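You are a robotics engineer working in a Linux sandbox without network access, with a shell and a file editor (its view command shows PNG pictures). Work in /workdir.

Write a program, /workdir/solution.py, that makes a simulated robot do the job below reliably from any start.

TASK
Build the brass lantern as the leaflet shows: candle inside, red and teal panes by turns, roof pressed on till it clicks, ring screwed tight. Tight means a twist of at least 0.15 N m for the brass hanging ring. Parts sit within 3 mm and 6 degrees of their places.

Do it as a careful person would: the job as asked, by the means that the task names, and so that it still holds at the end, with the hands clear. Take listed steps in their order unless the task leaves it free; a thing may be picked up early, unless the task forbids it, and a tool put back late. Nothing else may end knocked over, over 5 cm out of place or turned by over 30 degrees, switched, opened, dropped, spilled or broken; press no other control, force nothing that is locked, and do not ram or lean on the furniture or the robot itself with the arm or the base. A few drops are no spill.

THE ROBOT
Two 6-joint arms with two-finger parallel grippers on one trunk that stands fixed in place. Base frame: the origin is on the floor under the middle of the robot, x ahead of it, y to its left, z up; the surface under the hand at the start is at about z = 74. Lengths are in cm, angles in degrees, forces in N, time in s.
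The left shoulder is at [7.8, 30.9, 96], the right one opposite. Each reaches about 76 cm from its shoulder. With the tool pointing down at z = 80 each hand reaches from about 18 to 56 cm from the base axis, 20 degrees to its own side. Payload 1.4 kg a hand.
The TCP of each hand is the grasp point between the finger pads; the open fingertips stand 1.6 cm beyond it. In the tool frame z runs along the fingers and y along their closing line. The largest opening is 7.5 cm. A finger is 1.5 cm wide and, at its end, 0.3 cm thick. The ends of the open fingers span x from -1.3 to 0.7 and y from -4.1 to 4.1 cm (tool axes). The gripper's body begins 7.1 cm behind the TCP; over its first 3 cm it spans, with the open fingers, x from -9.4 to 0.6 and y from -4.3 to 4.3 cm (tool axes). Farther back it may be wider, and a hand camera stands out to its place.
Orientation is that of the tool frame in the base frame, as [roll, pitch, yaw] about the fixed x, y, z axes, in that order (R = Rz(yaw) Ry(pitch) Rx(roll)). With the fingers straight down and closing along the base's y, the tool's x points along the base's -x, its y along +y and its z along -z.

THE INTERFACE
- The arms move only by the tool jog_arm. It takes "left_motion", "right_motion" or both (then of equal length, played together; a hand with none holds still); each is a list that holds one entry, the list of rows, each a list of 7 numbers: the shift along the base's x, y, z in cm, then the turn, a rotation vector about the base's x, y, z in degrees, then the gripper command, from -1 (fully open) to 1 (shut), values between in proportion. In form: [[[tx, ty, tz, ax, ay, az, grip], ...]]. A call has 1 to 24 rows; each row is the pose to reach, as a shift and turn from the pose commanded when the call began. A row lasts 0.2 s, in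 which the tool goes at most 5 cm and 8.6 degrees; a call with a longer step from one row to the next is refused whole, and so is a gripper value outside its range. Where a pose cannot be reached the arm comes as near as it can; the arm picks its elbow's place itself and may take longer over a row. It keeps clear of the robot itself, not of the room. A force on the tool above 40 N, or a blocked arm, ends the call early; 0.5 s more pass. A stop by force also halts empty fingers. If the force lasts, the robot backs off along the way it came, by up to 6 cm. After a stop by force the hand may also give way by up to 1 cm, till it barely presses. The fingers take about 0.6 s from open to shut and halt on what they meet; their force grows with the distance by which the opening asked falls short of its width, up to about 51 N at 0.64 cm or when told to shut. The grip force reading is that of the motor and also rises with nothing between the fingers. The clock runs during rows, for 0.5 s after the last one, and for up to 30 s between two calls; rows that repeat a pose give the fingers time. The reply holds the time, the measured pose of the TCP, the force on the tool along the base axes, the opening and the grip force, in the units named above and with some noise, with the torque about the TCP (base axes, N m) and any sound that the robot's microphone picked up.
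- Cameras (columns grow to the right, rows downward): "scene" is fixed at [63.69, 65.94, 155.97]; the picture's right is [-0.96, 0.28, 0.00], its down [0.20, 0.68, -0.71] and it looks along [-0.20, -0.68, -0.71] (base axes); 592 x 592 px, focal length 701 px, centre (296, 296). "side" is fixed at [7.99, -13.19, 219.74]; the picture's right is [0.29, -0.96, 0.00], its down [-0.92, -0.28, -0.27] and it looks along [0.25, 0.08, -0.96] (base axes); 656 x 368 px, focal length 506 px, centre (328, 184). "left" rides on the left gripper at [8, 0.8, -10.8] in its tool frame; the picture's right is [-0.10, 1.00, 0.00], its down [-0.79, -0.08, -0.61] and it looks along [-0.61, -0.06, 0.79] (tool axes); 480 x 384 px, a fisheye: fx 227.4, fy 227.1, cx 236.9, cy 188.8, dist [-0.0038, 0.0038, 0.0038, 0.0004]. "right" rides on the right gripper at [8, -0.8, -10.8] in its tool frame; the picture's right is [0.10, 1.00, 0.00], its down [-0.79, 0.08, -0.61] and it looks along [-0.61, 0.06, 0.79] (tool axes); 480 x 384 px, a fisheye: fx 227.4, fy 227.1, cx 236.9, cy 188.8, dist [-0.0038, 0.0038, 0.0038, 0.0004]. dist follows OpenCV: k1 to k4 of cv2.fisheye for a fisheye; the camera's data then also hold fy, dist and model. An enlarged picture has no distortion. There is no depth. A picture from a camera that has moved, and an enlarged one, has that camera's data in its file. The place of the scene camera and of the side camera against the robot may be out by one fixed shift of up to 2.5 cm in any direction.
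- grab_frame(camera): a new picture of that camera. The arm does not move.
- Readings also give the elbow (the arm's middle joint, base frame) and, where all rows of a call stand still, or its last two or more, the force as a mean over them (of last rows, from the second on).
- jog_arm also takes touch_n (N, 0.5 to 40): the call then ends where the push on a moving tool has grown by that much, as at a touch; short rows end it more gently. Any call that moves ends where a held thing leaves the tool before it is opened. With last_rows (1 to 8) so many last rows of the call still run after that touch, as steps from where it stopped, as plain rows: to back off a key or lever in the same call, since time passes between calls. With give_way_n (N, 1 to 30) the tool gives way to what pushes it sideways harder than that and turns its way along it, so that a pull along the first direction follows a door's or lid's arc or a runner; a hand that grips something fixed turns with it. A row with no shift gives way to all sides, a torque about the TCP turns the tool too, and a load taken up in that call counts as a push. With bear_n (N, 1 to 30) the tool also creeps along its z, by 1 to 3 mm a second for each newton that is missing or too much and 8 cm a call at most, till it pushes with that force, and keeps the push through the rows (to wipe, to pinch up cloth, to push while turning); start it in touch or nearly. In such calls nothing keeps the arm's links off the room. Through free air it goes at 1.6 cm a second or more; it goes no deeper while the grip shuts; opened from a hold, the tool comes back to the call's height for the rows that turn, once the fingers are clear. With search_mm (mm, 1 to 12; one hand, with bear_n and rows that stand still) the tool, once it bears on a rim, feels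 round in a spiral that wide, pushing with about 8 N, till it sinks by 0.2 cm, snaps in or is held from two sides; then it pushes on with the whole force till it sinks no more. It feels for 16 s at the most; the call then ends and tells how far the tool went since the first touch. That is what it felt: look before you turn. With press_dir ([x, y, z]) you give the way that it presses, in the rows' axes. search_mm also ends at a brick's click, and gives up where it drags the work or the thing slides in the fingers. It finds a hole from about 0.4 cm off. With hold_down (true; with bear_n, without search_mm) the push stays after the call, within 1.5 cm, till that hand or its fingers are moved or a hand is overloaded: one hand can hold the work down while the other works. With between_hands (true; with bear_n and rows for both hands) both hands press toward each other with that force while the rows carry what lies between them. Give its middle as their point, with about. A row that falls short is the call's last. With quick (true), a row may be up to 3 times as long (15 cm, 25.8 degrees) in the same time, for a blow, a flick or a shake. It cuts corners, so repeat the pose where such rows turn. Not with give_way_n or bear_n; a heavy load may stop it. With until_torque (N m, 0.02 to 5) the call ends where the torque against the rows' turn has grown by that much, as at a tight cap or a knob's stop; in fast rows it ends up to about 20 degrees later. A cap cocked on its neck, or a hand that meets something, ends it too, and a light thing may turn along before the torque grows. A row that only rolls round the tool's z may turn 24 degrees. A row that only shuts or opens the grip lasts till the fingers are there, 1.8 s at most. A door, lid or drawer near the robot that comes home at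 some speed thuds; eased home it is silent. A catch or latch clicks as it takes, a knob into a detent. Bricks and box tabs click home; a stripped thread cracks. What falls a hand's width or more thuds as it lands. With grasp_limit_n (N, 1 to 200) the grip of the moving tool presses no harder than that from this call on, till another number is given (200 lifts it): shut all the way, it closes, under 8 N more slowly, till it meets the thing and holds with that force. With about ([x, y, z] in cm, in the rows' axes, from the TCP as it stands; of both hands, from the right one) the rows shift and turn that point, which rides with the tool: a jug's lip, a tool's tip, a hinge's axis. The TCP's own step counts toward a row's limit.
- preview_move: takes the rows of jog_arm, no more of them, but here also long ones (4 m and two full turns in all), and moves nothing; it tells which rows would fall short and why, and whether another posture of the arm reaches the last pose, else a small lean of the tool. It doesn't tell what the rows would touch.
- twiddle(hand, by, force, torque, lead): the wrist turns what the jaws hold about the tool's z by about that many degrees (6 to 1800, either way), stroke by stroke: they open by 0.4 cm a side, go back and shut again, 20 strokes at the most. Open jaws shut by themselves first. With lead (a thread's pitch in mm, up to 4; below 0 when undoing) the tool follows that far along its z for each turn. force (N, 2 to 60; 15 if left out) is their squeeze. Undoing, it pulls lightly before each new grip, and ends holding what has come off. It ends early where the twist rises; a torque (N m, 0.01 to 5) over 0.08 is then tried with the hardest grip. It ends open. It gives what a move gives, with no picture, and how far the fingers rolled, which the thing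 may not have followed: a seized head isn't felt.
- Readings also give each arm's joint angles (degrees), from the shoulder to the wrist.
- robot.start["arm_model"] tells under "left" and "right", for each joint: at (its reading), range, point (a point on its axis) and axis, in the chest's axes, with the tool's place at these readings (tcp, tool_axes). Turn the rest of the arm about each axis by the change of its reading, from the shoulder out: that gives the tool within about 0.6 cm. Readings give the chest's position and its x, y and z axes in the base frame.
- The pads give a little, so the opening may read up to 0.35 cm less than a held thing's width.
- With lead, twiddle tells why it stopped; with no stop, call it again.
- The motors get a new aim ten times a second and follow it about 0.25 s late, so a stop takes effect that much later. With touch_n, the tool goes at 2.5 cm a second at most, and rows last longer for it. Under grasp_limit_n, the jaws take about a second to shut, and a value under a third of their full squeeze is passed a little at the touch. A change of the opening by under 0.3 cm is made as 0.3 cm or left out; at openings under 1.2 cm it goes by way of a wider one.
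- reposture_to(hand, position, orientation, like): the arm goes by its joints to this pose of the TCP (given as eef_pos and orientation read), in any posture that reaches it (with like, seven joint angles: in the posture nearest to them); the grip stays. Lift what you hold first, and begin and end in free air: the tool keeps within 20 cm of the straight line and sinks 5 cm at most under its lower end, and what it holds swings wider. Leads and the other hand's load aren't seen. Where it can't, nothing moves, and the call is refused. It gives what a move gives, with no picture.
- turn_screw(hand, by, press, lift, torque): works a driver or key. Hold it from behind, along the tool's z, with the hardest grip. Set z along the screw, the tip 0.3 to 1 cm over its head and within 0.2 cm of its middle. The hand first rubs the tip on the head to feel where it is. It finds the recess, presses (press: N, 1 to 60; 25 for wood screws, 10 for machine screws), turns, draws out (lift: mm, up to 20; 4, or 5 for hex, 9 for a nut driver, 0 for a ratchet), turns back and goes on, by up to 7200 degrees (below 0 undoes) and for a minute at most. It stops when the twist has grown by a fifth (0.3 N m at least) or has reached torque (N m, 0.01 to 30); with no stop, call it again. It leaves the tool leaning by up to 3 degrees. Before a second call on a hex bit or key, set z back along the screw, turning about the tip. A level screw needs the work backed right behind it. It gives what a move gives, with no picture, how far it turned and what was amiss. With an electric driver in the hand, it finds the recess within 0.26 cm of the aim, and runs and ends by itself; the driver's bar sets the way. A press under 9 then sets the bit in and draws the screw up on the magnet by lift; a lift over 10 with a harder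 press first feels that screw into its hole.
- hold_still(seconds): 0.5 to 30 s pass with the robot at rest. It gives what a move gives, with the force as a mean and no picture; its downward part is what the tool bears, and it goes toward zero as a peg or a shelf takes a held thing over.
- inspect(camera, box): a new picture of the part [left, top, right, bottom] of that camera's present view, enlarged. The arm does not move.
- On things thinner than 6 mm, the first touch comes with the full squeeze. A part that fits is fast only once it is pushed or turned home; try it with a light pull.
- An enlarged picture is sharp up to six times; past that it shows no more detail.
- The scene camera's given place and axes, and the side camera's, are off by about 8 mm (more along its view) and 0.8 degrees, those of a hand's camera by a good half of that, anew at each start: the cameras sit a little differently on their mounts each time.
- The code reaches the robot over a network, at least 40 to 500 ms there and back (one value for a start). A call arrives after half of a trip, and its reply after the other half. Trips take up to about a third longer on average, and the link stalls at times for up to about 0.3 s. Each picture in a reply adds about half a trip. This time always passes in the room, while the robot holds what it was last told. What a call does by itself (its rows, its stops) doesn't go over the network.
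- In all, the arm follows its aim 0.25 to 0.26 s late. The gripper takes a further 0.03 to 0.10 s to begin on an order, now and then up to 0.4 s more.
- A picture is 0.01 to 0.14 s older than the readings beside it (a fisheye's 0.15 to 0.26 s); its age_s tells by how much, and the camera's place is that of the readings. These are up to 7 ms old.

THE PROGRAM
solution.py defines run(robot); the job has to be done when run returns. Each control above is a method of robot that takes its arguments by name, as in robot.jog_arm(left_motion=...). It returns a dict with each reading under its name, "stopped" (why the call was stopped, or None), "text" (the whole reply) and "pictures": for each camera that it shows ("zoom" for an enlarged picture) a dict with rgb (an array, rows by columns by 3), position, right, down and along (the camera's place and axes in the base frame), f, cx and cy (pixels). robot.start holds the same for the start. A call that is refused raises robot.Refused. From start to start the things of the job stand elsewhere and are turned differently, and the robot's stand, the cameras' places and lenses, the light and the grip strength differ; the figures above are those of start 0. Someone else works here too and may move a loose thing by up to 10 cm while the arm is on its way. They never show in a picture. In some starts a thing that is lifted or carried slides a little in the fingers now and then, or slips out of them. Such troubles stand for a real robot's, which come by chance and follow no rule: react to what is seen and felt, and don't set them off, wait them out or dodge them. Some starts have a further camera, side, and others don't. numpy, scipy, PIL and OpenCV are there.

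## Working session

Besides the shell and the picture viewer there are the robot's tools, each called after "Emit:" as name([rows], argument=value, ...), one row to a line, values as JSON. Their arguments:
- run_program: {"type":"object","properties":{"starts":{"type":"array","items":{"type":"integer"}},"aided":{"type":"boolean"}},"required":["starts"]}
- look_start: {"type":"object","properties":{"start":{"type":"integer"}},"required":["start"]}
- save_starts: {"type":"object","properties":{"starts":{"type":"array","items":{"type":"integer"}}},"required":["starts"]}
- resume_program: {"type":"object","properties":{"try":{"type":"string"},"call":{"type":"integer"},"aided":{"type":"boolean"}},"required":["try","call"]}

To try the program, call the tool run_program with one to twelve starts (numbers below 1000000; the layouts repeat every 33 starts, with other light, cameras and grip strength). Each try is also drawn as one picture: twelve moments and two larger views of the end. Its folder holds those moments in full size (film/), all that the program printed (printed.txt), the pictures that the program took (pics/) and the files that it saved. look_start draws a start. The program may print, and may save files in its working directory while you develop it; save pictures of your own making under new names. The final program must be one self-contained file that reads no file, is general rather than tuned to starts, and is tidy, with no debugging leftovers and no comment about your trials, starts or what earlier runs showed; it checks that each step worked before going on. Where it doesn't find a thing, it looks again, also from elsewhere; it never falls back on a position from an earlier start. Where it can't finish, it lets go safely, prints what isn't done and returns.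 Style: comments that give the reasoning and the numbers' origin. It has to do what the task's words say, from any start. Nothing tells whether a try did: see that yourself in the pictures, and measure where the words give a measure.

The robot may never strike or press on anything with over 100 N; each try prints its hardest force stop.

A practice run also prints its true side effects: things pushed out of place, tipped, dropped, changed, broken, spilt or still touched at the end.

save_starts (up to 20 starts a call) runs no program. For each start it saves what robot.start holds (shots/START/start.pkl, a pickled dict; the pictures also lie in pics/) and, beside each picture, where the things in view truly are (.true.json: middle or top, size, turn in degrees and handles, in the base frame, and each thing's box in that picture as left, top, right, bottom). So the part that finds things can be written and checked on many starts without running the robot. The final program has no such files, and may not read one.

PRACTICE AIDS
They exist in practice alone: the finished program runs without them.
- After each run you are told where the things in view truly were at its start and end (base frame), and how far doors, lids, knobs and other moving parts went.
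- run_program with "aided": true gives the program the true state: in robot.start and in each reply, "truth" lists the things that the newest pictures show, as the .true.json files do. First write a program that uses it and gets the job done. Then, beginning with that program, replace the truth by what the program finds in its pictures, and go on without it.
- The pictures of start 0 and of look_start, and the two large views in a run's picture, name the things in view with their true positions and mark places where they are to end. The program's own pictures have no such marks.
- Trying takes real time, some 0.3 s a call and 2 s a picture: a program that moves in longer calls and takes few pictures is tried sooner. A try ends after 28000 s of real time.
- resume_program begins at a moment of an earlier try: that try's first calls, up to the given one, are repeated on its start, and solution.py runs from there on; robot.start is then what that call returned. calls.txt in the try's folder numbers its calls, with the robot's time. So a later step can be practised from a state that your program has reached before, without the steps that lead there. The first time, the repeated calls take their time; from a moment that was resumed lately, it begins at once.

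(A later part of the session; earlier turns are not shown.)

View /tmp/ends_027.png

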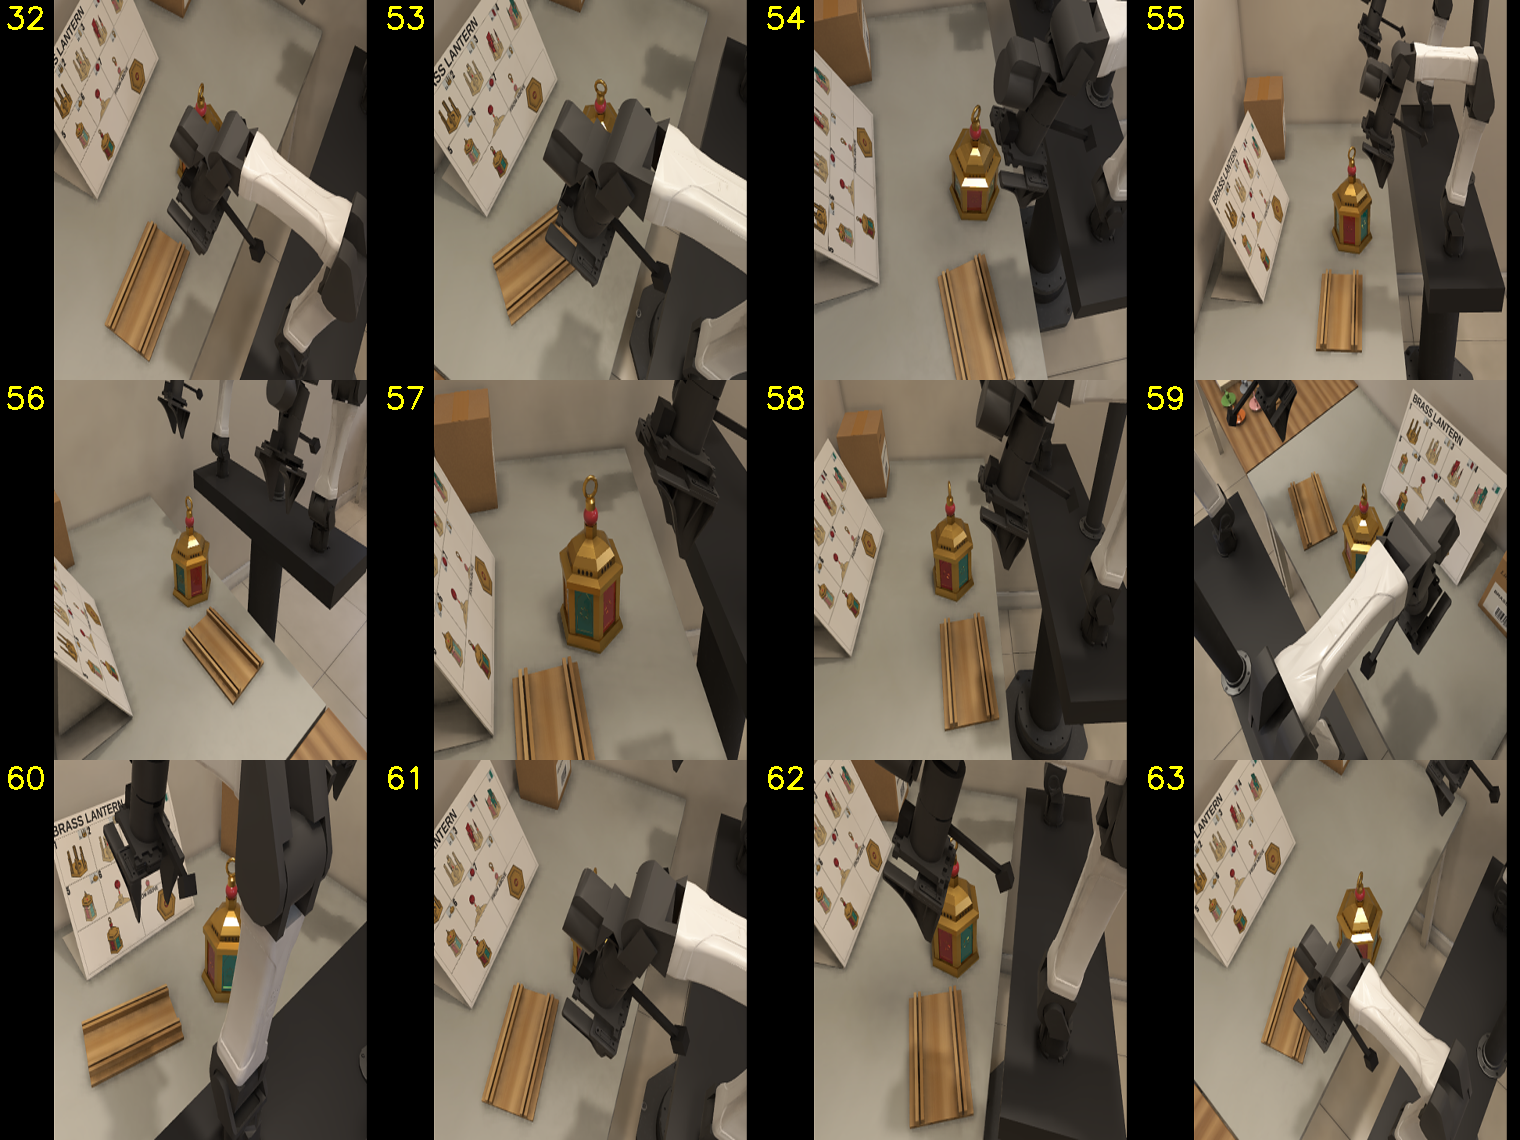

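Emit:
run_program(starts=[64,69,77,79,80,82,83,84,85,99,104,111])

```text
start 64: the program ran to its end; ended at 721 s after 480 calls; force stops 0; side effects: none; picture: runs/028_start64/film.png
truly, at the start (base frame, cm): brass lantern frame middle [41.1, 7.0, 79.6], turned -10.0 degrees; short battery candle middle [27.7, -7.4, 78.3], turned 60.0 degrees; red glass pane middle [45.7, 43.2, 79.4], turned -84.0 degrees; teal glass pane middle [55.6, 44.3, 79.4], turned -84.0 degrees; red glass pane middle [46.6, 35.2, 79.4], turned -84.0 degrees; teal glass pane middle [56.5, 36.3, 79.4], turned -84.0 degrees; red glass pane middle [47.4, 27.3, 79.4], turned -84.0 degrees; teal glass pane middle [57.4, 28.4, 79.4], turned -84.0 degrees; red glass bead middle [36.4, -28.7, 75.2], turned 92.0 degrees; brass lantern roof middle [52.9, -13.3, 79.3], turned -64.0 degrees; brass hanging ring middle [34.7, -20.0, 76.6], turned 127.0 degrees; pane rack middle [51.5, 35.8, 75.1], turned -84.0 degrees
truly, at the end (base frame, cm): brass lantern frame middle [41.2, 6.9, 79.6], turned -16.0 degrees; short battery candle middle [41.3, 6.9, 80.1], turned 7.0 degrees; red glass pane middle [45.2, 2.7, 80.4], turned -135.0 degrees; teal glass pane middle [46.8, 8.4, 80.4], turned -75.0 degrees; red glass pane middle [35.5, 5.4, 80.4], turned -75.0 degrees; teal glass pane middle [39.5, 1.3, 80.4], turned 165.0 degrees; red glass pane middle [42.7, 12.5, 80.4], turned 165.0 degrees; teal glass pane middle [37.1, 11.1, 80.4], turned -136.0 degrees; red glass bead middle [41.1, 6.9, 93.3], turned 121.0 degrees; brass lantern roof middle [41.2, 6.9, 89.9], turned -16.0 degrees; brass hanging ring middle [41.2, 6.9, 97.1], turned 122.0 degrees; pane rack middle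 [51.5, 35.8, 75.1], turned -84.0 degrees
The lantern is built.

start 69: the program ran to its end; ended at 704 s after 495 calls; force stops 0; side effects: none; picture: runs/028_start69/film.png
truly, at the start (base frame, cm): brass lantern frame middle [58.7, 2.6, 79.6], turned 70.0 degrees; short battery candle middle [40.1, -14.4, 78.3], turned -14.0 degrees; red glass pane middle [36.2, 37.6, 79.4], turned -86.0 degrees; teal glass pane middle [46.2, 38.4, 79.4], turned -86.0 degrees; red glass pane middle [36.9, 29.6, 79.4], turned -86.0 degrees; teal glass pane middle [46.8, 30.4, 79.4], turned -86.0 degrees; red glass pane middle [37.5, 21.6, 79.4], turned -86.0 degrees; teal glass pane middle [47.4, 22.4, 79.4], turned -86.0 degrees; red glass bead middle [35.4, -23.5, 75.2], turned 148.0 degrees; brass lantern roof middle [57.8, -22.7, 79.3], turned 50.0 degrees; brass hanging ring middle [38.1, -46.7, 76.6], turned 71.0 degrees; pane rack middle [41.8, 30.0, 75.1], turned -86.0 degrees
truly, at the end (base frame, cm): brass lantern frame middle [48.5, 1.9, 79.6], turned 39.0 degrees; short battery candle middle [48.4, 1.8, 80.1], turned -36.0 degrees; red glass pane middle [46.5, -3.6, 80.4], turned 160.0 degrees; teal glass pane middle [52.1, -2.7, 80.4], turned -141.0 degrees; red glass pane middle [44.8, 6.3, 80.4], turned -141.0 degrees; teal glass pane middle [42.8, 1.0, 80.4], turned -80.0 degrees; red glass pane middle [54.3, 2.9, 80.4], turned -80.0 degrees; teal glass pane middle [50.6, 7.4, 80.4], turned 159.0 degrees; red glass bead middle [48.5, 1.8, 93.3], turned 159.0 degrees; brass lantern roof middle [48.5, 1.9, 89.9], turned 99.0 degrees; brass hanging ring middle [48.5, 1.9, 97.1], turned 99.0 degrees; pane rack middle [41.8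, 30.0, 75.1], turned -86.0 degrees
Trying again: the roof isn't where it was
The lantern is built.

start 77: the program ran to its end; ended at 794 s after 497 calls; force stops 0; side effects: none; picture: runs/028_start77/film.png
truly, at the start (base frame, cm): brass lantern frame middle [45.8, 4.1, 79.6], turned 8.0 degrees; short battery candle middle [33.2, -12.4, 78.3], turned 144.0 degrees; red glass pane middle [51.0, 37.2, 79.4], turned -65.0 degrees; teal glass pane middle [60.1, 41.4, 79.4], turned -65.0 degrees; red glass pane middle [54.3, 29.9, 79.4], turned -65.0 degrees; teal glass pane middle [63.4, 34.1, 79.4], turned -65.0 degrees; red glass pane middle [57.6, 22.6, 79.4], turned -65.0 degrees; teal glass pane middle [66.7, 26.8, 79.4], turned -65.0 degrees; red glass bead middle [57.9, -43.5, 75.2], turned 32.0 degrees; brass lantern roof middle [50.0, -19.7, 79.3], turned 56.0 degrees; brass hanging ring middle [47.0, -34.3, 76.6], turned 142.0 degrees; pane rack middle [58.8, 32.0, 75.1], turned -65.0 degrees
truly, at the end (base frame, cm): brass lantern frame middle [45.9, 4.1, 79.6], turned -3.0 degrees; short battery candle middle [45.9, 4.1, 80.1], turned 138.0 degrees; red glass pane middle [45.5, -1.7, 80.4], turned 177.0 degrees; teal glass pane middle [50.7, 0.9, 80.4], turned -124.0 degrees; red glass pane middle [41.0, 7.2, 80.4], turned -124.0 degrees; teal glass pane middle [40.7, 1.4, 80.4], turned -63.0 degrees; red glass pane middle [51.0, 6.7, 80.4], turned -63.0 degrees; teal glass pane middle [46.2, 9.9, 80.4], turned 177.0 degrees; red glass bead middle [45.9, 4.1, 93.3], turned 89.0 degrees; brass lantern roof middle [45.9, 4.1, 89.9], turned 117.0 degrees; brass hanging ring middle [45.9, 4.1, 97.1], turned -141.0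 degrees; pane rack middle [58.8, 32.0, 75.1], turned -65.0 degrees
The lantern is built.

start 79: the program ran to its end; ended at 784 s after 502 calls; force stops 0; side effects: none; picture: runs/028_start79/film.png
truly, at the start (base frame, cm): brass lantern frame middle [49.3, 8.7, 79.6], turned -165.0 degrees; short battery candle middle [37.3, -9.0, 78.3], turned 131.0 degrees; red glass pane middle [30.2, 41.4, 79.4], turned -89.0 degrees; teal glass pane middle [40.2, 41.6, 79.4], turned -89.0 degrees; red glass pane middle [30.3, 33.4, 79.4], turned -89.0 degrees; teal glass pane middle [40.3, 33.6, 79.4], turned -89.0 degrees; red glass pane middle [30.4, 25.4, 79.4], turned -89.0 degrees; teal glass pane middle [40.4, 25.6, 79.4], turned -89.0 degrees; red glass bead middle [31.3, -20.3, 75.2], turned 47.0 degrees; brass lantern roof middle [49.2, -18.7, 79.3], turned 88.0 degrees; brass hanging ring middle [34.6, -27.4, 76.6], turned 34.0 degrees; pane rack middle [35.3, 33.5, 75.1], turned -89.0 degrees; lantern leaflet middle [75.6, 19.6, 87.3], turned -101.0 degrees
truly, at the end (base frame, cm): brass lantern frame middle [39.0, 9.0, 79.6], turned 176.0 degrees; short battery candle middle [39.1, 9.0, 80.1], turned 127.0 degrees; red glass pane middle [38.6, 3.2, 80.4], turned 176.0 degrees; teal glass pane middle [43.8, 5.7, 80.4], turned -124.0 degrees; red glass pane middle [34.1, 12.2, 80.4], turned -124.0 degrees; teal glass pane middle [33.8, 6.5, 80.4], turned -64.0 degrees; red glass pane middle [44.2, 11.6, 80.4], turned -64.0 degrees; teal glass pane middle [39.5, 14.8, 80.4], turned 176.0 degrees; red glass bead middle [38.9, 9.0, 93.3], turned 133.0 degrees; brass lantern roof middle [39.0, 9.0, 89.9], turned 116.0 degrees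; brass hanging ring middle [39.0, 9.0, 97.1], turned 33.0 degrees; pane rack middle [35.3, 33.5, 75.1], turned -89.0 degrees
The lantern is built.

start 80: the program ran to its end; ended at 896 s after 581 calls; force stops 0; side effects: none; picture: runs/028_start80/film.png
truly, at the start (base frame, cm): brass lantern frame middle [57.8, 6.1, 79.6], turned -124.0 degrees; short battery candle middle [38.7, -8.0, 78.3], turned 146.0 degrees; red glass pane middle [40.4, 42.6, 79.4], turned -84.0 degrees; teal glass pane middle [50.4, 43.5, 79.4], turned -84.0 degrees; red glass pane middle [41.2, 34.6, 79.4], turned -84.0 degrees; teal glass pane middle [51.2, 35.6, 79.4], turned -84.0 degrees; red glass pane middle [42.0, 26.7, 79.4], turned -84.0 degrees; teal glass pane middle [51.9, 27.6, 79.4], turned -84.0 degrees; red glass bead middle [43.0, -22.8, 75.2], turned 25.0 degrees; brass lantern roof middle [55.1, -19.3, 79.3], turned -98.0 degrees; brass hanging ring middle [45.1, -33.8, 76.6], turned -1.0 degrees; pane rack middle [46.2, 35.1, 75.1], turned -84.0 degrees
truly, at the end (base frame, cm): brass lantern frame middle [43.3, 6.3, 79.6], turned -123.0 degrees; short battery candle middle [43.4, 6.3, 80.1], turned 143.0 degrees; red glass pane middle [43.0, 0.6, 80.4], turned 177.0 degrees; teal glass pane middle [48.3, 3.2, 80.4], turned -123.0 degrees; red glass pane middle [38.5, 9.5, 80.4], turned -123.0 degrees; teal glass pane middle [38.1, 3.7, 80.4], turned -63.0 degrees; red glass pane middle [48.5, 8.9, 80.4], turned -63.0 degrees; teal glass pane middle [43.6, 12.0, 80.4], turned 177.0 degrees; red glass bead middle [43.3, 6.3, 93.3], turned 46.0 degrees; brass lantern roof middle [43.3, 6.3, 89.9], turned -63.0 degrees; brass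 hanging ring middle [43.3, 6.3, 97.1], turned 33.0 degrees; pane rack middle [46.2, 35.1, 75.1], turned -84.0 degrees
Trying again: the candle isn't where it was
Trying again: the candle has slipped
The lantern is built.

start 82: the program ran to its end; ended at 979 s after 579 calls; force stops 0; side effects: none; picture: runs/028_start82/film.png
truly, at the start (base frame, cm): brass lantern frame middle [43.3, -7.3, 79.6], turned -60.0 degrees; short battery candle middle [40.1, -31.6, 78.3], turned 162.0 degrees; red glass pane middle [56.0, 29.3, 79.4], turned -103.0 degrees; teal glass pane middle [65.7, 27.0, 79.4], turned -103.0 degrees; red glass pane middle [54.2, 21.5, 79.4], turned -103.0 degrees; teal glass pane middle [63.9, 19.2, 79.4], turned -103.0 degrees; red glass pane middle [52.4, 13.7, 79.4], turned -103.0 degrees; teal glass pane middle [62.2, 11.4, 79.4], turned -103.0 degrees; red glass bead middle [38.8, -25.2, 75.2], turned -168.0 degrees; brass lantern roof middle [56.8, -36.0, 79.3], turned 64.0 degrees; brass hanging ring middle [65.4, -54.1, 76.6], turned 145.0 degrees; fox lid middle [43.0, 77.0, 75.8], turned -84.0 degrees
truly, at the end (base frame, cm): brass lantern frame middle [40.7, -4.6, 79.6], turned -93.0 degrees; red glass pane middle [43.4, -9.7, 80.4], turned -153.0 degrees; red glass pane middle [35.0, -4.3, 80.4], turned -92.0 degrees; teal glass pane middle [37.6, -9.5, 80.4], turned 147.0 degrees; red glass pane middle [44.0, 0.3, 80.4], turned 147.0 degrees; teal glass pane middle [38.0, 0.6, 80.4], turned -153.0 degrees; red glass bead middle [40.8, -4.7, 93.3], turned -169.0 degrees; brass lantern roof middle [40.7, -4.6, 89.9], turned 87.0 degrees; brass hanging ring middle [40.7, -4.6, 97.1], turned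 -174.0 degrees; pane rack middle [59.0, 20.4, 75.1], turned -103.0 degrees
Trying again: the ring isn't where it was
Trying again: the ring isn't where it was
Trying again: the ring isn't where it was
The lantern is built.

start 83: the program ran to its end; ended at 782 s after 522 calls; force stops 0; side effects: none; picture: runs/028_start83/film.png
truly, at the start (base frame, cm): brass lantern frame middle [41.8, 9.9, 79.6], turned -89.0 degrees; short battery candle middle [29.0, -18.1, 78.3], turned 120.0 degrees; red glass pane middle [33.0, 45.1, 79.4], turned -95.0 degrees; teal glass pane middle [43.0, 44.2, 79.4], turned -95.0 degrees; red glass pane middle [32.3, 37.1, 79.4], turned -95.0 degrees; teal glass pane middle [42.2, 36.2, 79.4], turned -95.0 degrees; red glass pane middle [31.5, 29.2, 79.4], turned -95.0 degrees; teal glass pane middle [41.5, 28.2, 79.4], turned -95.0 degrees; red glass bead middle [23.9, 8.8, 75.2], turned -21.0 degrees; brass lantern roof middle [41.3, -14.5, 79.3], turned -91.0 degrees; brass hanging ring middle [46.8, -30.1, 76.6], turned -48.0 degrees; pane rack middle [37.2, 36.7, 75.1], turned -95.0 degrees
truly, at the end (base frame, cm): brass lantern frame middle [41.1, 9.4, 79.6], turned -82.0 degrees; short battery candle middle [41.2, 9.5, 80.1], turned 131.0 degrees; red glass pane middle [44.7, 4.8, 80.4], turned -142.0 degrees; teal glass pane middle [46.9, 10.2, 80.4], turned -82.0 degrees; red glass pane middle [35.4, 8.7, 80.4], turned -82.0 degrees; teal glass pane middle [38.9, 4.1, 80.4], turned 158.0 degrees; red glass pane middle [43.4, 14.8, 80.4], turned 158.0 degrees; teal glass pane middle [37.6, 14.0, 80.4], turned -142.0 degrees; red glass bead middle [41.1, 9.4, 93.3], turned -58.0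 degrees; brass lantern roof middle [41.1, 9.4, 89.9], turned -82.0 degrees; brass hanging ring middle [41.1, 9.4, 97.1], turned -60.0 degrees; pane rack middle [37.2, 36.7, 75.1], turned -95.0 degrees
Trying again: the candle has slipped
The lantern is built.

start 84: the program ran to its end; ended at 713 s after 505 calls; force stops 0; side effects: none; picture: runs/028_start84/film.png
truly, at the start (base frame, cm): brass lantern frame middle [55.3, -4.6, 79.6], turned -11.0 degrees; short battery candle middle [53.9, -21.7, 78.3], turned 49.0 degrees; red glass pane middle [41.6, 30.5, 79.4], turned -90.0 degrees; teal glass pane middle [51.6, 30.4, 79.4], turned -90.0 degrees; red glass pane middle [41.6, 22.5, 79.4], turned -90.0 degrees; teal glass pane middle [51.6, 22.4, 79.4], turned -90.0 degrees; red glass pane middle [41.6, 14.5, 79.4], turned -90.0 degrees; teal glass pane middle [51.6, 14.4, 79.4], turned -90.0 degrees; red glass bead middle [51.8, -30.2, 75.2], turned 17.0 degrees; brass lantern roof middle [70.6, -34.9, 79.3], turned -112.0 degrees; brass hanging ring middle [49.4, -37.1, 76.6], turned -61.0 degrees; pane rack middle [46.6, 22.4, 75.1], turned -90.0 degrees
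truly, at the end (base frame, cm): brass lantern frame middle [45.0, -1.6, 79.6], turned -17.0 degrees; short battery candle middle [45.1, -1.6, 80.1], turned 54.0 degrees; red glass pane middle [49.0, -5.8, 80.4], turned -137.0 degrees; teal glass pane middle [50.7, -0.3, 80.4], turned -78.0 degrees; red glass pane middle [39.3, -2.8, 80.4], turned -77.0 degrees; teal glass pane middle [43.3, -7.2, 80.4], turned 163.0 degrees; red glass pane middle [46.8, 4.0, 80.4], turned 163.0 degrees; teal glass pane middle [41.0, 2.6, 80.4], turned -137.0 degrees; red glass bead middle [45.0, -1.6, 93.3], turned -4.0 degrees; brass lantern roof middle [45.0, -1.6, 89.9], turned -77.0 degrees; brass hanging ring middle [45.0, -1.6, 97.1], turned -77.0 degrees; pane rack middle [46.6, 22.4, 75.1], turned -90.0 degrees
Trying again: the frame isn't where it was
The lantern is built.

start 85: the program ran to its end; ended at 852 s after 507 calls; force stops 0; side effects: none; picture: runs/028_start85/film.png
truly, at the start (base frame, cm): brass lantern frame middle [47.3, 5.9, 79.6], turned 90.0 degrees; short battery candle middle [37.7, -7.7, 78.3], turned -142.0 degrees; red glass pane middle [47.2, 41.9, 79.4], turned -62.0 degrees; teal glass pane middle [56.0, 46.7, 79.4], turned -62.0 degrees; red glass pane middle [51.0, 34.9, 79.4], turned -62.0 degrees; teal glass pane middle [59.8, 39.6, 79.4], turned -62.0 degrees; red glass pane middle [54.8, 27.8, 79.4], turned -62.0 degrees; teal glass pane middle [63.6, 32.6, 79.4], turned -62.0 degrees; red glass bead middle [45.1, -24.4, 75.2], turned 96.0 degrees; brass lantern roof middle [60.1, -16.4, 79.3], turned 68.0 degrees; brass hanging ring middle [43.9, -36.3, 76.6], turned -83.0 degrees; pane rack middle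 [55.4, 37.2, 75.1], turned -62.0 degrees
truly, at the end (base frame, cm): brass lantern frame middle [45.0, 5.8, 79.6], turned 110.0 degrees; short battery candle middle [45.1, 5.9, 80.1], turned -152.0 degrees; red glass pane middle [49.3, 2.0, 80.4], turned -130.0 degrees; teal glass pane middle [50.4, 7.7, 80.4], turned -70.0 degrees; red glass pane middle [39.5, 3.8, 80.4], turned -70.0 degrees; teal glass pane middle [43.9, 0.1, 80.4], turned 170.0 degrees; red glass pane middle [46.0, 11.6, 80.4], turned 170.0 degrees; teal glass pane middle [40.5, 9.5, 80.4], turned -131.0 degrees; red glass bead middle [45.0, 5.8, 93.3], turned 114.0 degrees; brass lantern roof middle [45.0, 5.8, 89.9], turned 110.0 degrees; brass hanging ring middle [45.0, 5.8, 97.1], turned -59.0 degrees; pane rack middle [55.3, 37.2, 75.1], turned -61.0 degrees
The lantern is built.

start 99: the program ran to its end; ended at 767 s after 494 calls; force stops 0; side effects: none; picture: runs/028_start99/film.png
truly, at the start (base frame, cm): brass lantern frame middle [63.0, -15.7, 79.6], turned 83.0 degrees; short battery candle middle [36.1, -29.3, 78.3], turned -64.0 degrees; red glass pane middle [50.0, 25.4, 79.4], turned -112.0 degrees; teal glass pane middle [59.3, 21.7, 79.4], turned -112.0 degrees; red glass pane middle [47.1, 18.0, 79.4], turned -112.0 degrees; teal glass pane middle [56.4, 14.3, 79.4], turned -112.0 degrees; red glass pane middle [44.1, 10.5, 79.4], turned -112.0 degrees; teal glass pane middle [53.4, 6.8, 79.4], turned -112.0 degrees; red glass bead middle [33.9, -15.2, 75.2], turned 62.0 degrees; brass lantern roof middle [57.3, -41.8, 79.3], turned -31.0 degrees; brass hanging ring middle [41.8, -42.5, 76.6], turned 103.0 degrees; fox lid middle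 [38.0, 77.0, 75.8], turned -84.0 degrees
truly, at the end (base frame, cm): brass lantern frame middle [42.0, -6.8, 79.6], turned 99.0 degrees; short battery candle middle [42.0, -6.9, 80.1], turned -53.0 degrees; red glass pane middle [45.7, -11.3, 80.4], turned -140.0 degrees; teal glass pane middle [47.7, -5.8, 80.4], turned -81.0 degrees; red glass pane middle [36.2, -7.7, 80.4], turned -80.0 degrees; teal glass pane middle [39.9, -12.2, 80.4], turned 159.0 degrees; red glass pane middle [44.1, -1.4, 80.4], turned 159.0 degrees; teal glass pane middle [38.4, -2.3, 80.4], turned -141.0 degrees; red glass bead middle [42.1, -6.8, 93.3], turned 75.0 degrees; brass lantern roof middle [42.0, -6.8, 89.9], turned 39.0 degrees; brass hanging ring middle [42.0, -6.8, 97.1], turned 101.0 degrees; pane rack middle [51.6, 16.2, 75.1], turned -111.0 degrees
The lantern is built.

start 104: the program ran to its end; ended at 765 s after 497 calls; force stops 0; side effects: none; picture: runs/028_start104/film.png
truly, at the start (base frame, cm): brass lantern frame middle [45.6, -3.9, 79.6], turned 106.0 degrees; short battery candle middle [38.1, -26.9, 78.3], turned -80.0 degrees; red glass pane middle [38.5, 27.9, 79.4], turned -60.0 degrees; teal glass pane middle [47.2, 32.9, 79.4], turned -60.0 degrees; red glass pane middle [42.5, 21.0, 79.4], turned -60.0 degrees; teal glass pane middle [51.2, 26.0, 79.4], turned -60.0 degrees; red glass pane middle [46.6, 14.1, 79.4], turned -60.0 degrees; teal glass pane middle [55.2, 19.1, 79.4], turned -60.0 degrees; red glass bead middle [43.2, -34.2, 75.2], turned 127.0 degrees; brass lantern roof middle [57.1, -25.7, 79.3], turned 75.0 degrees; brass hanging ring middle [40.5, -40.5, 76.6], turned -75.0 degrees; pane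 rack middle [46.9, 23.5, 75.1], turned -60.0 degrees; fox lid middle [38.0, 82.0, 75.8], turned -84.0 degrees
truly, at the end (base frame, cm): brass lantern frame middle [43.2, -2.4, 79.6], turned 97.0 degrees; short battery candle middle [43.3, -2.4, 80.1], turned -74.0 degrees; red glass pane middle [46.7, -7.0, 80.4], turned -142.0 degrees; teal glass pane middle [48.9, -1.6, 80.4], turned -82.0 degrees; red glass pane middle [37.4, -3.1, 80.4], turned -82.0 degrees; teal glass pane middle [40.9, -7.7, 80.4], turned 157.0 degrees; red glass pane middle [45.3, 3.0, 80.4], turned 158.0 degrees; teal glass pane middle [39.6, 2.2, 80.4], turned -143.0 degrees; red glass bead middle [43.2, -2.4, 93.3], turned 103.0 degrees; brass lantern roof middle [43.2, -2.4, 89.9], turned 97.0 degrees; brass hanging ring middle [43.2, -2.4, 97.1], turned -79.0 degrees; pane rack middle [46.8, 23.5, 75.1], turned -60.0 degrees
The lantern is built.

start 111: the program ran to its end; ended at 711 s after 483 calls; force stops 0; side effects: none; picture: runs/028_start111/film.png
truly, at the start (base frame, cm): brass lantern frame middle [47.3, -4.3, 79.6], turned -112.0 degrees; short battery candle middle [34.6, -21.6, 78.3], turned 123.0 degrees; red glass pane middle [32.0, 31.7, 79.4], turned -91.0 degrees; teal glass pane middle [42.0, 31.4, 79.4], turned -91.0 degrees; red glass pane middle [31.8, 23.7, 79.4], turned -91.0 degrees; teal glass pane middle [41.8, 23.4, 79.4], turned -91.0 degrees; red glass pane middle [31.6, 15.7, 79.4], turned -91.0 degrees; teal glass pane middle [41.6, 15.4, 79.4], turned -91.0 degrees; red glass bead middle [31.9, -30.8, 75.2], turned -142.0 degrees; brass lantern roof middle [52.0, -26.4, 79.3], turned 15.0 degrees; brass hanging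 ring middle [28.3, -37.8, 76.6], turned -97.0 degrees; pane rack middle [36.8, 23.5, 75.1], turned -91.0 degrees; fox lid middle [28.0, 82.0, 75.8], turned -84.0 degrees; green china spoon middle [48.9, 78.2, 80.3], turned -90.0 degrees; bunny lid middle [39.0, 82.0, 76.2], turned -102.0 degrees; lantern leaflet middle [71.1, 6.0, 87.3], turned -91.0 degrees
truly, at the end (base frame, cm): brass lantern frame middle [37.6, -1.7, 79.6], turned -135.0 degrees; short battery candle middle [37.7, -1.7, 80.1], turned 123.0 degrees; red glass pane middle [41.7, -5.8, 80.4], turned -135.0 degrees; teal glass pane middle [43.2, -0.3, 80.4], turned -75.0 degrees; red glass pane middle [32.0, -3.2, 80.4], turned -75.0 degrees; teal glass pane middle [36.1, -7.3, 80.4], turned 165.0 degrees; red glass pane middle [39.1, 3.9, 80.4], turned 165.0 degrees; teal glass pane middle [33.5, 2.4, 80.4], turned -135.0 degrees; red glass bead middle [37.6, -1.7, 93.3], turned -142.0 degrees; brass lantern roof middle [37.6, -1.7, 89.9], turned 45.0 degrees; brass hanging ring middle [37.6, -1.7, 97.1], turned 44.0 degrees; pane rack middle [36.7, 23.5, 75.1], turned -91.0 degrees
The lantern is built.
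```

```bash
cd /workdir && for d in runs/026_*; do echo $d "snaps: $(grep -ac 'heard: snap' $d/log.txt) cracks: $(grep -ac 'crack' $d/log.txt)" $(grep -a ' tighten' $d/log.txt | tail -1); done
```

```text
runs/026_start23 snaps: 1 cracks: 0 [531 765s] tighten 1 [0.01 0.34 0.41] [ 1. -1.6 1.6] 0.65 -0.04 0.04
runs/026_start25 snaps: 1 cracks: 0 [567 1025s] tighten 3 [ 0.11 -0.07 0.35] [-2.8 -0.7 3.6] 0.63 -2.16 0.03
runs/026_start29 snaps: 1 cracks: 0 [510 769s] tighten 6 [ 0.24 -0.06 0.3 ] [-0.6 -0.9 8.9] 0.62 -6.54 0.04
runs/026_start33 snaps: 1 cracks: 0 [516 789s] tighten 1 [-0.02 0.22 0.38] [ 2.5 -1. 2.9] 0.62 0.22 0.04
runs/026_start48 snaps: 1 cracks: 0 [545 786s] tighten 2 [ 0.24 -0.21 0.36] [-2.3 -3. 0.4] 0.62 -1.24 0.04
```

```bash
cd /workdir; python3 - <<'EOF'
import glob,os,cv2,numpy as np
def sheet(t,sel,out,cols=8,size=195):
    d='/workdir/runs/'+t
    fs=sorted([f for f in glob.glob(d+'/pics/*.png') if '/000_' not in f],key=lambda f:int(os.path.basename(f).split('_')[0]))
    calls=[l.split() for l in open(d+'/calls.txt') if 'inspect' in l or 'grab_frame' in l]
    print(t,len(fs),len(calls))
    ims=[]
    for f,c in list(zip(fs,calls))[sel]:
        im=cv2.resize(cv2.imread(f),(size,size),interpolation=cv2.INTER_AREA)
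        cv2.putText(im,'%s c%s'%(os.path.basename(f).split('_')[0],c[0]),(3,16),0,.55,(0,255,255),2); ims.append(im)
    while len(ims)%cols: ims.append(0*ims[0])
    cv2.imwrite(out,np.vstack([np.hstack(ims[i:i+cols]) for i in range(0,len(ims),cols)]))
sheet('028_start82',slice(-88,-24),'/tmp/s82.png')
sheet('028_start80',slice(30,86),'/tmp/s80.png')
sheet('028_start83',slice(26,66),'/tmp/s83.png')
EOF
```

```text
028_start82 184 184
028_start80 175 175
028_start83 157 157
```

View /tmp/s82.png

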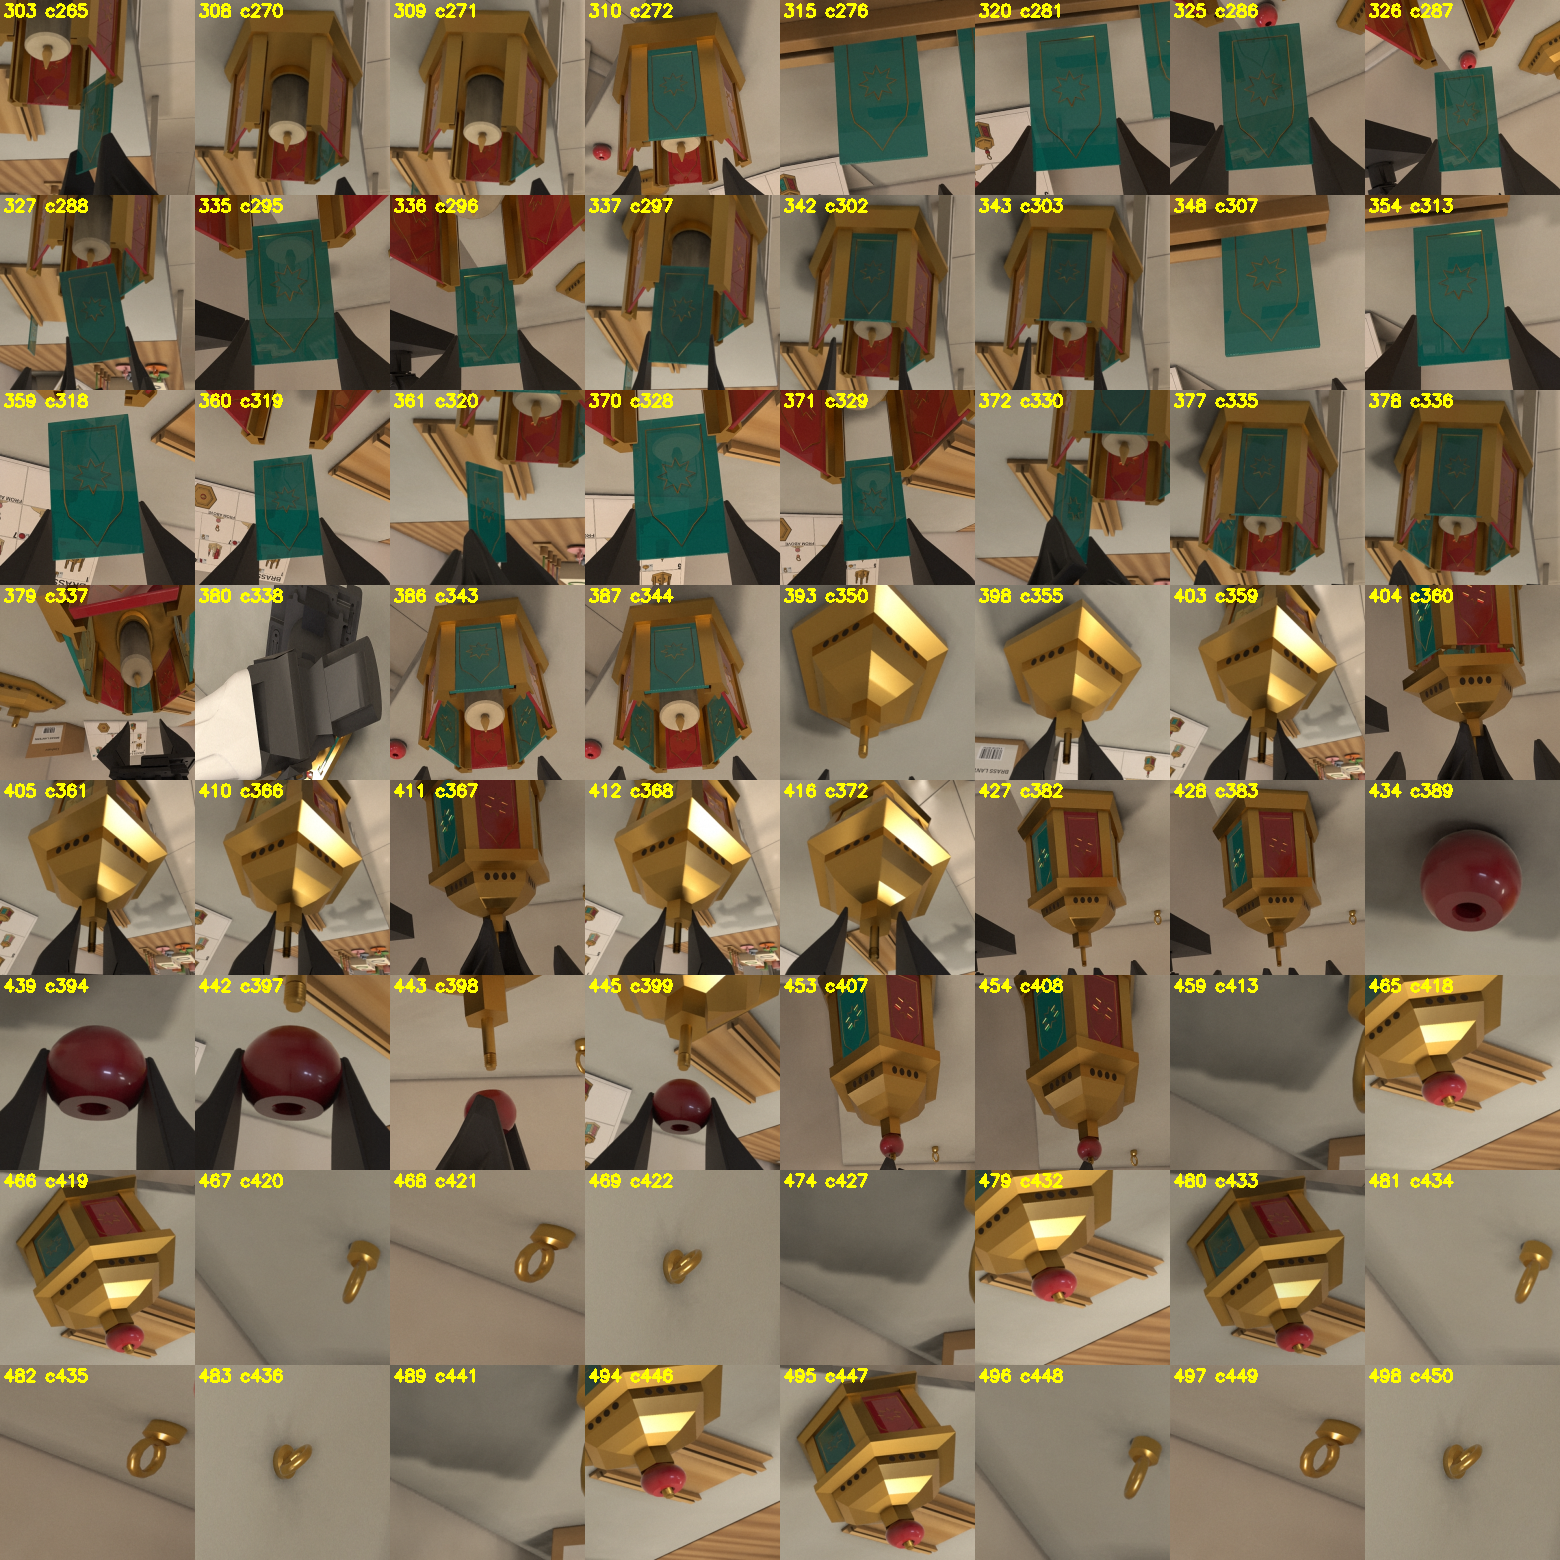

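View /tmp/s80.png

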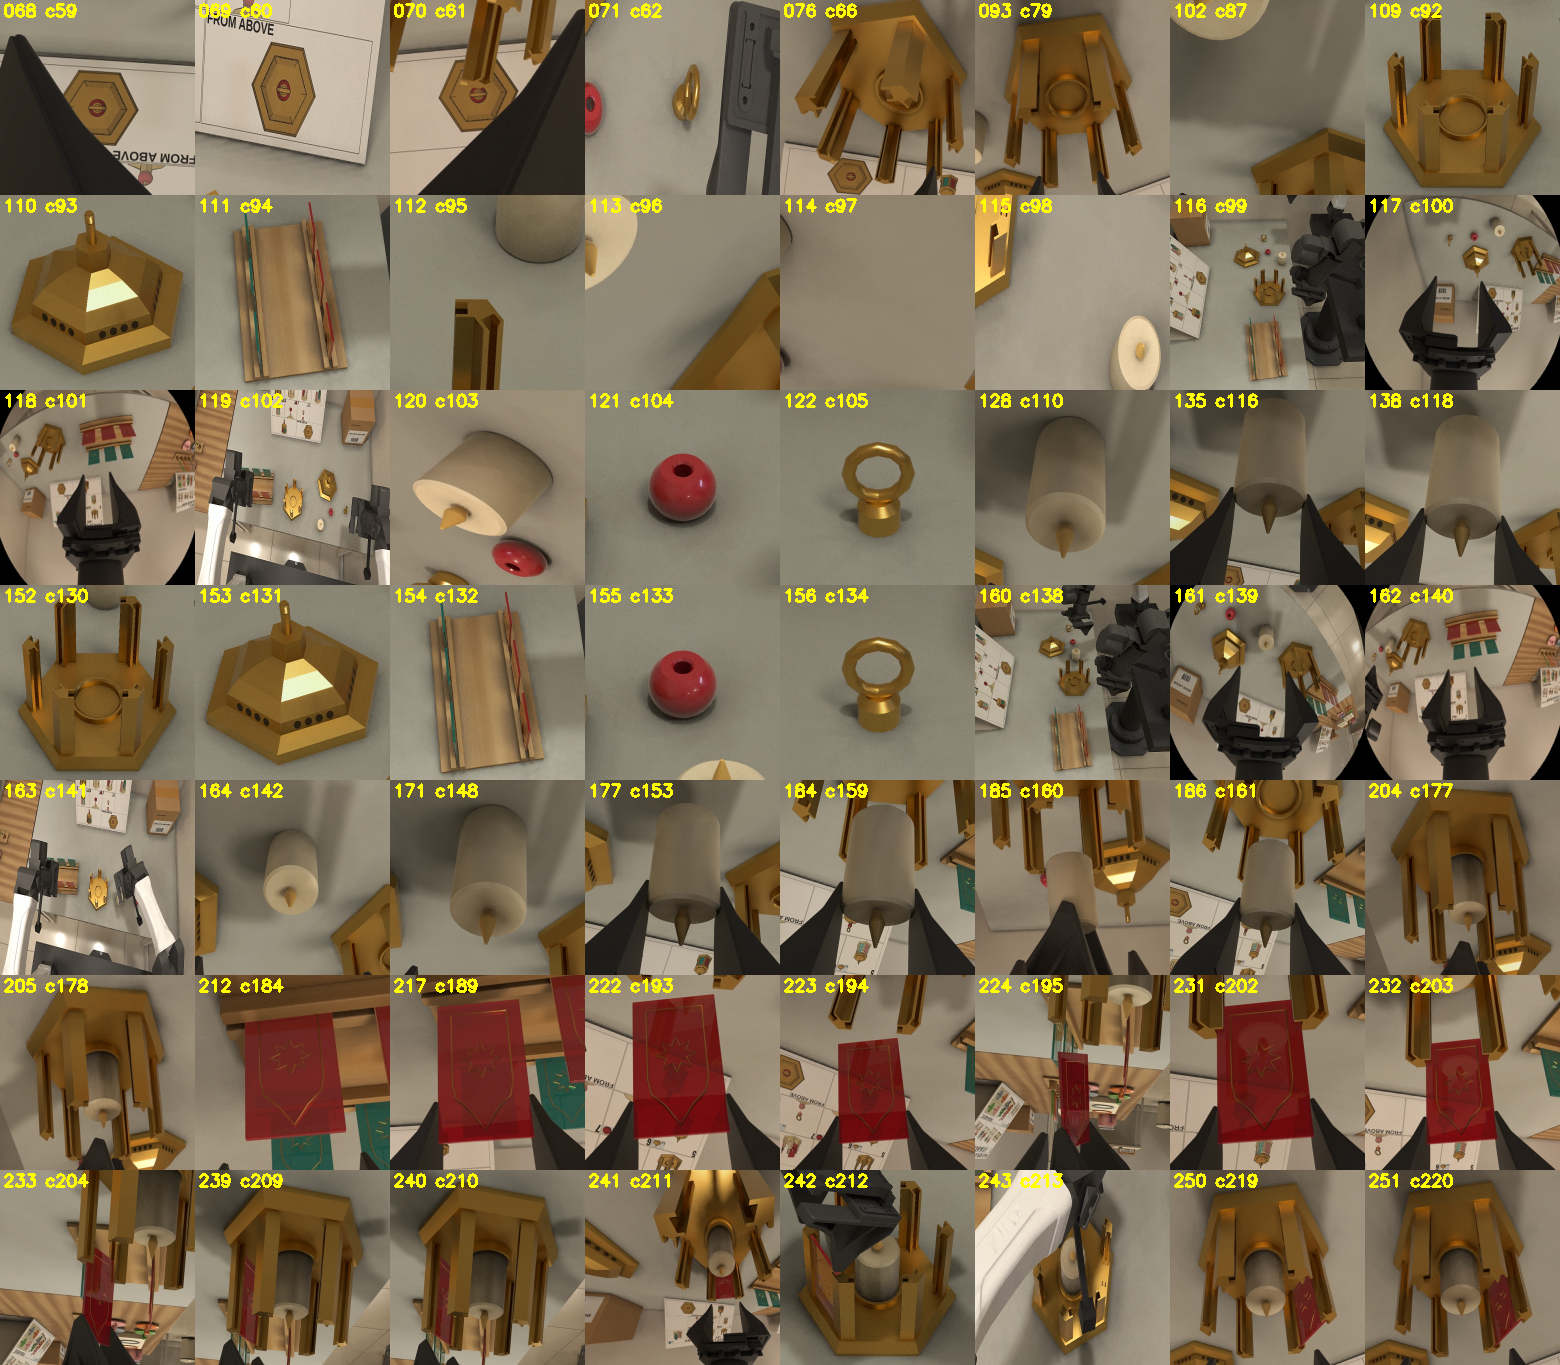

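View /tmp/s83.png

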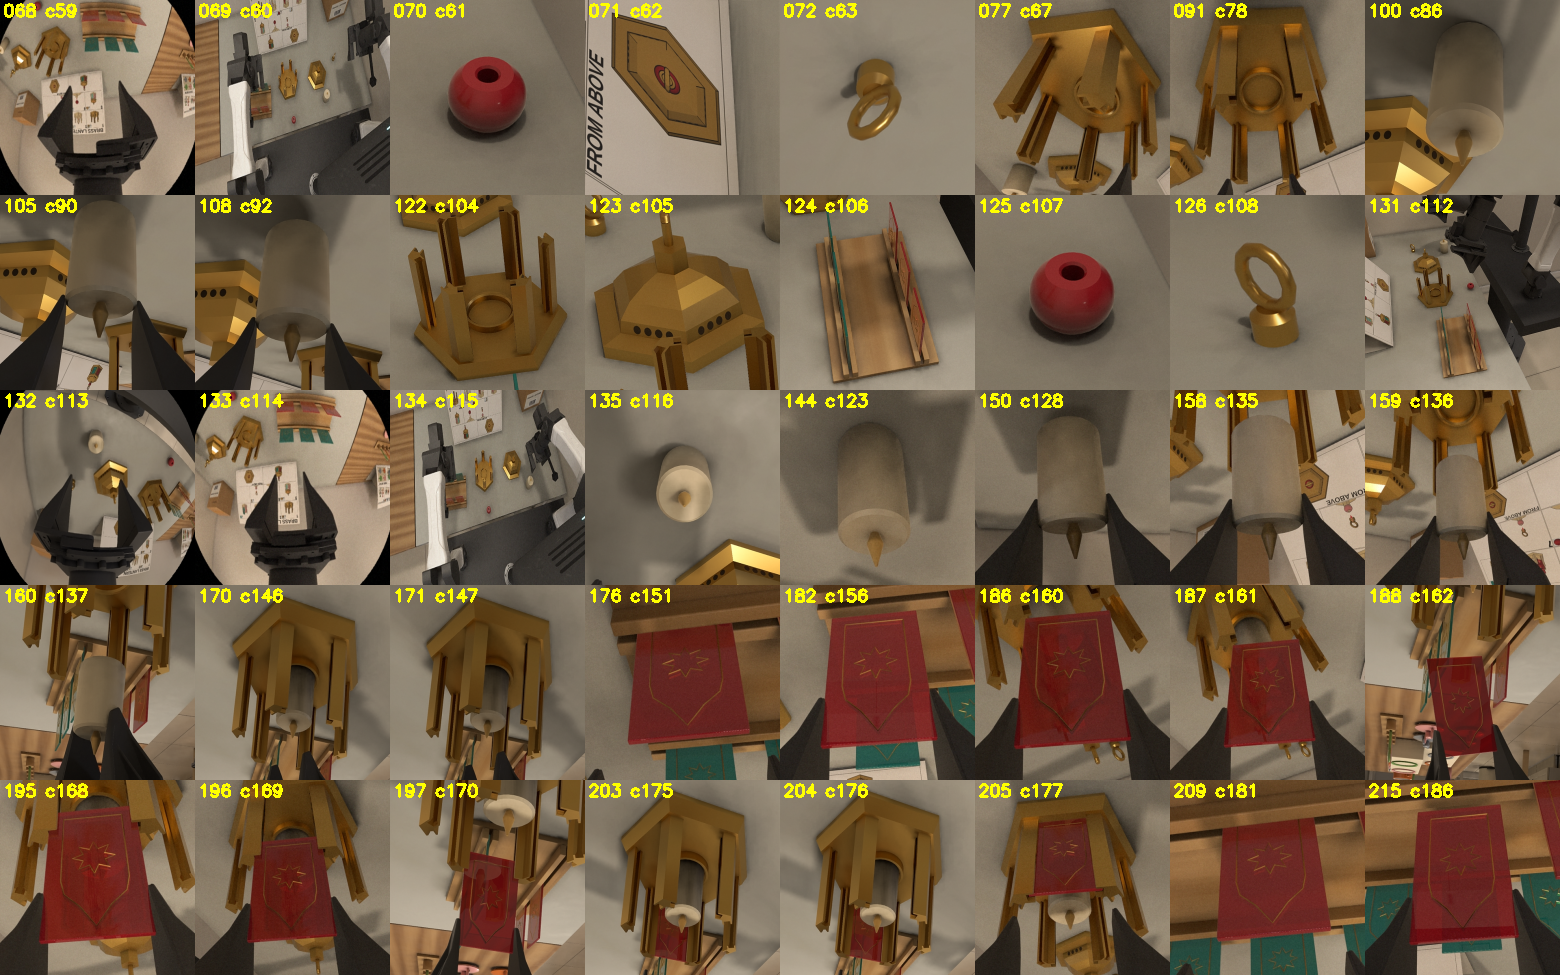

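```bash
cd /workdir && cmp solution.py runs/027_start32/solution.py && cmp solution.py runs/028_start111/solution.py && echo "solution.py is the file that was tried"; grep -H 'Trying\|Giving\|Not done' runs/02[78]_*/printed.txt; grep -l 'The lantern is built' runs/02[78]_*/printed.txt | wc -l
```

```text
solution.py is the file that was tried
runs/027_start32/printed.txt:Trying again: the frame isn't where it was
runs/027_start58/printed.txt:Trying again: the bead isn't where it was
runs/027_start62/printed.txt:Trying again: the frame isn't where it was
runs/028_start69/printed.txt:Trying again: the roof isn't where it was
runs/028_start80/printed.txt:Trying again: the candle isn't where it was
runs/028_start80/printed.txt:Trying again: the candle has slipped
runs/028_start82/printed.txt:Trying again: the ring isn't where it was
runs/028_start82/printed.txt:Trying again: the ring isn't where it was
runs/028_start82/printed.txt:Trying again: the ring isn't where it was
runs/028_start83/printed.txt:Trying again: the candle has slipped
runs/028_start84/printed.txt:Trying again: the frame isn't where it was
24
```

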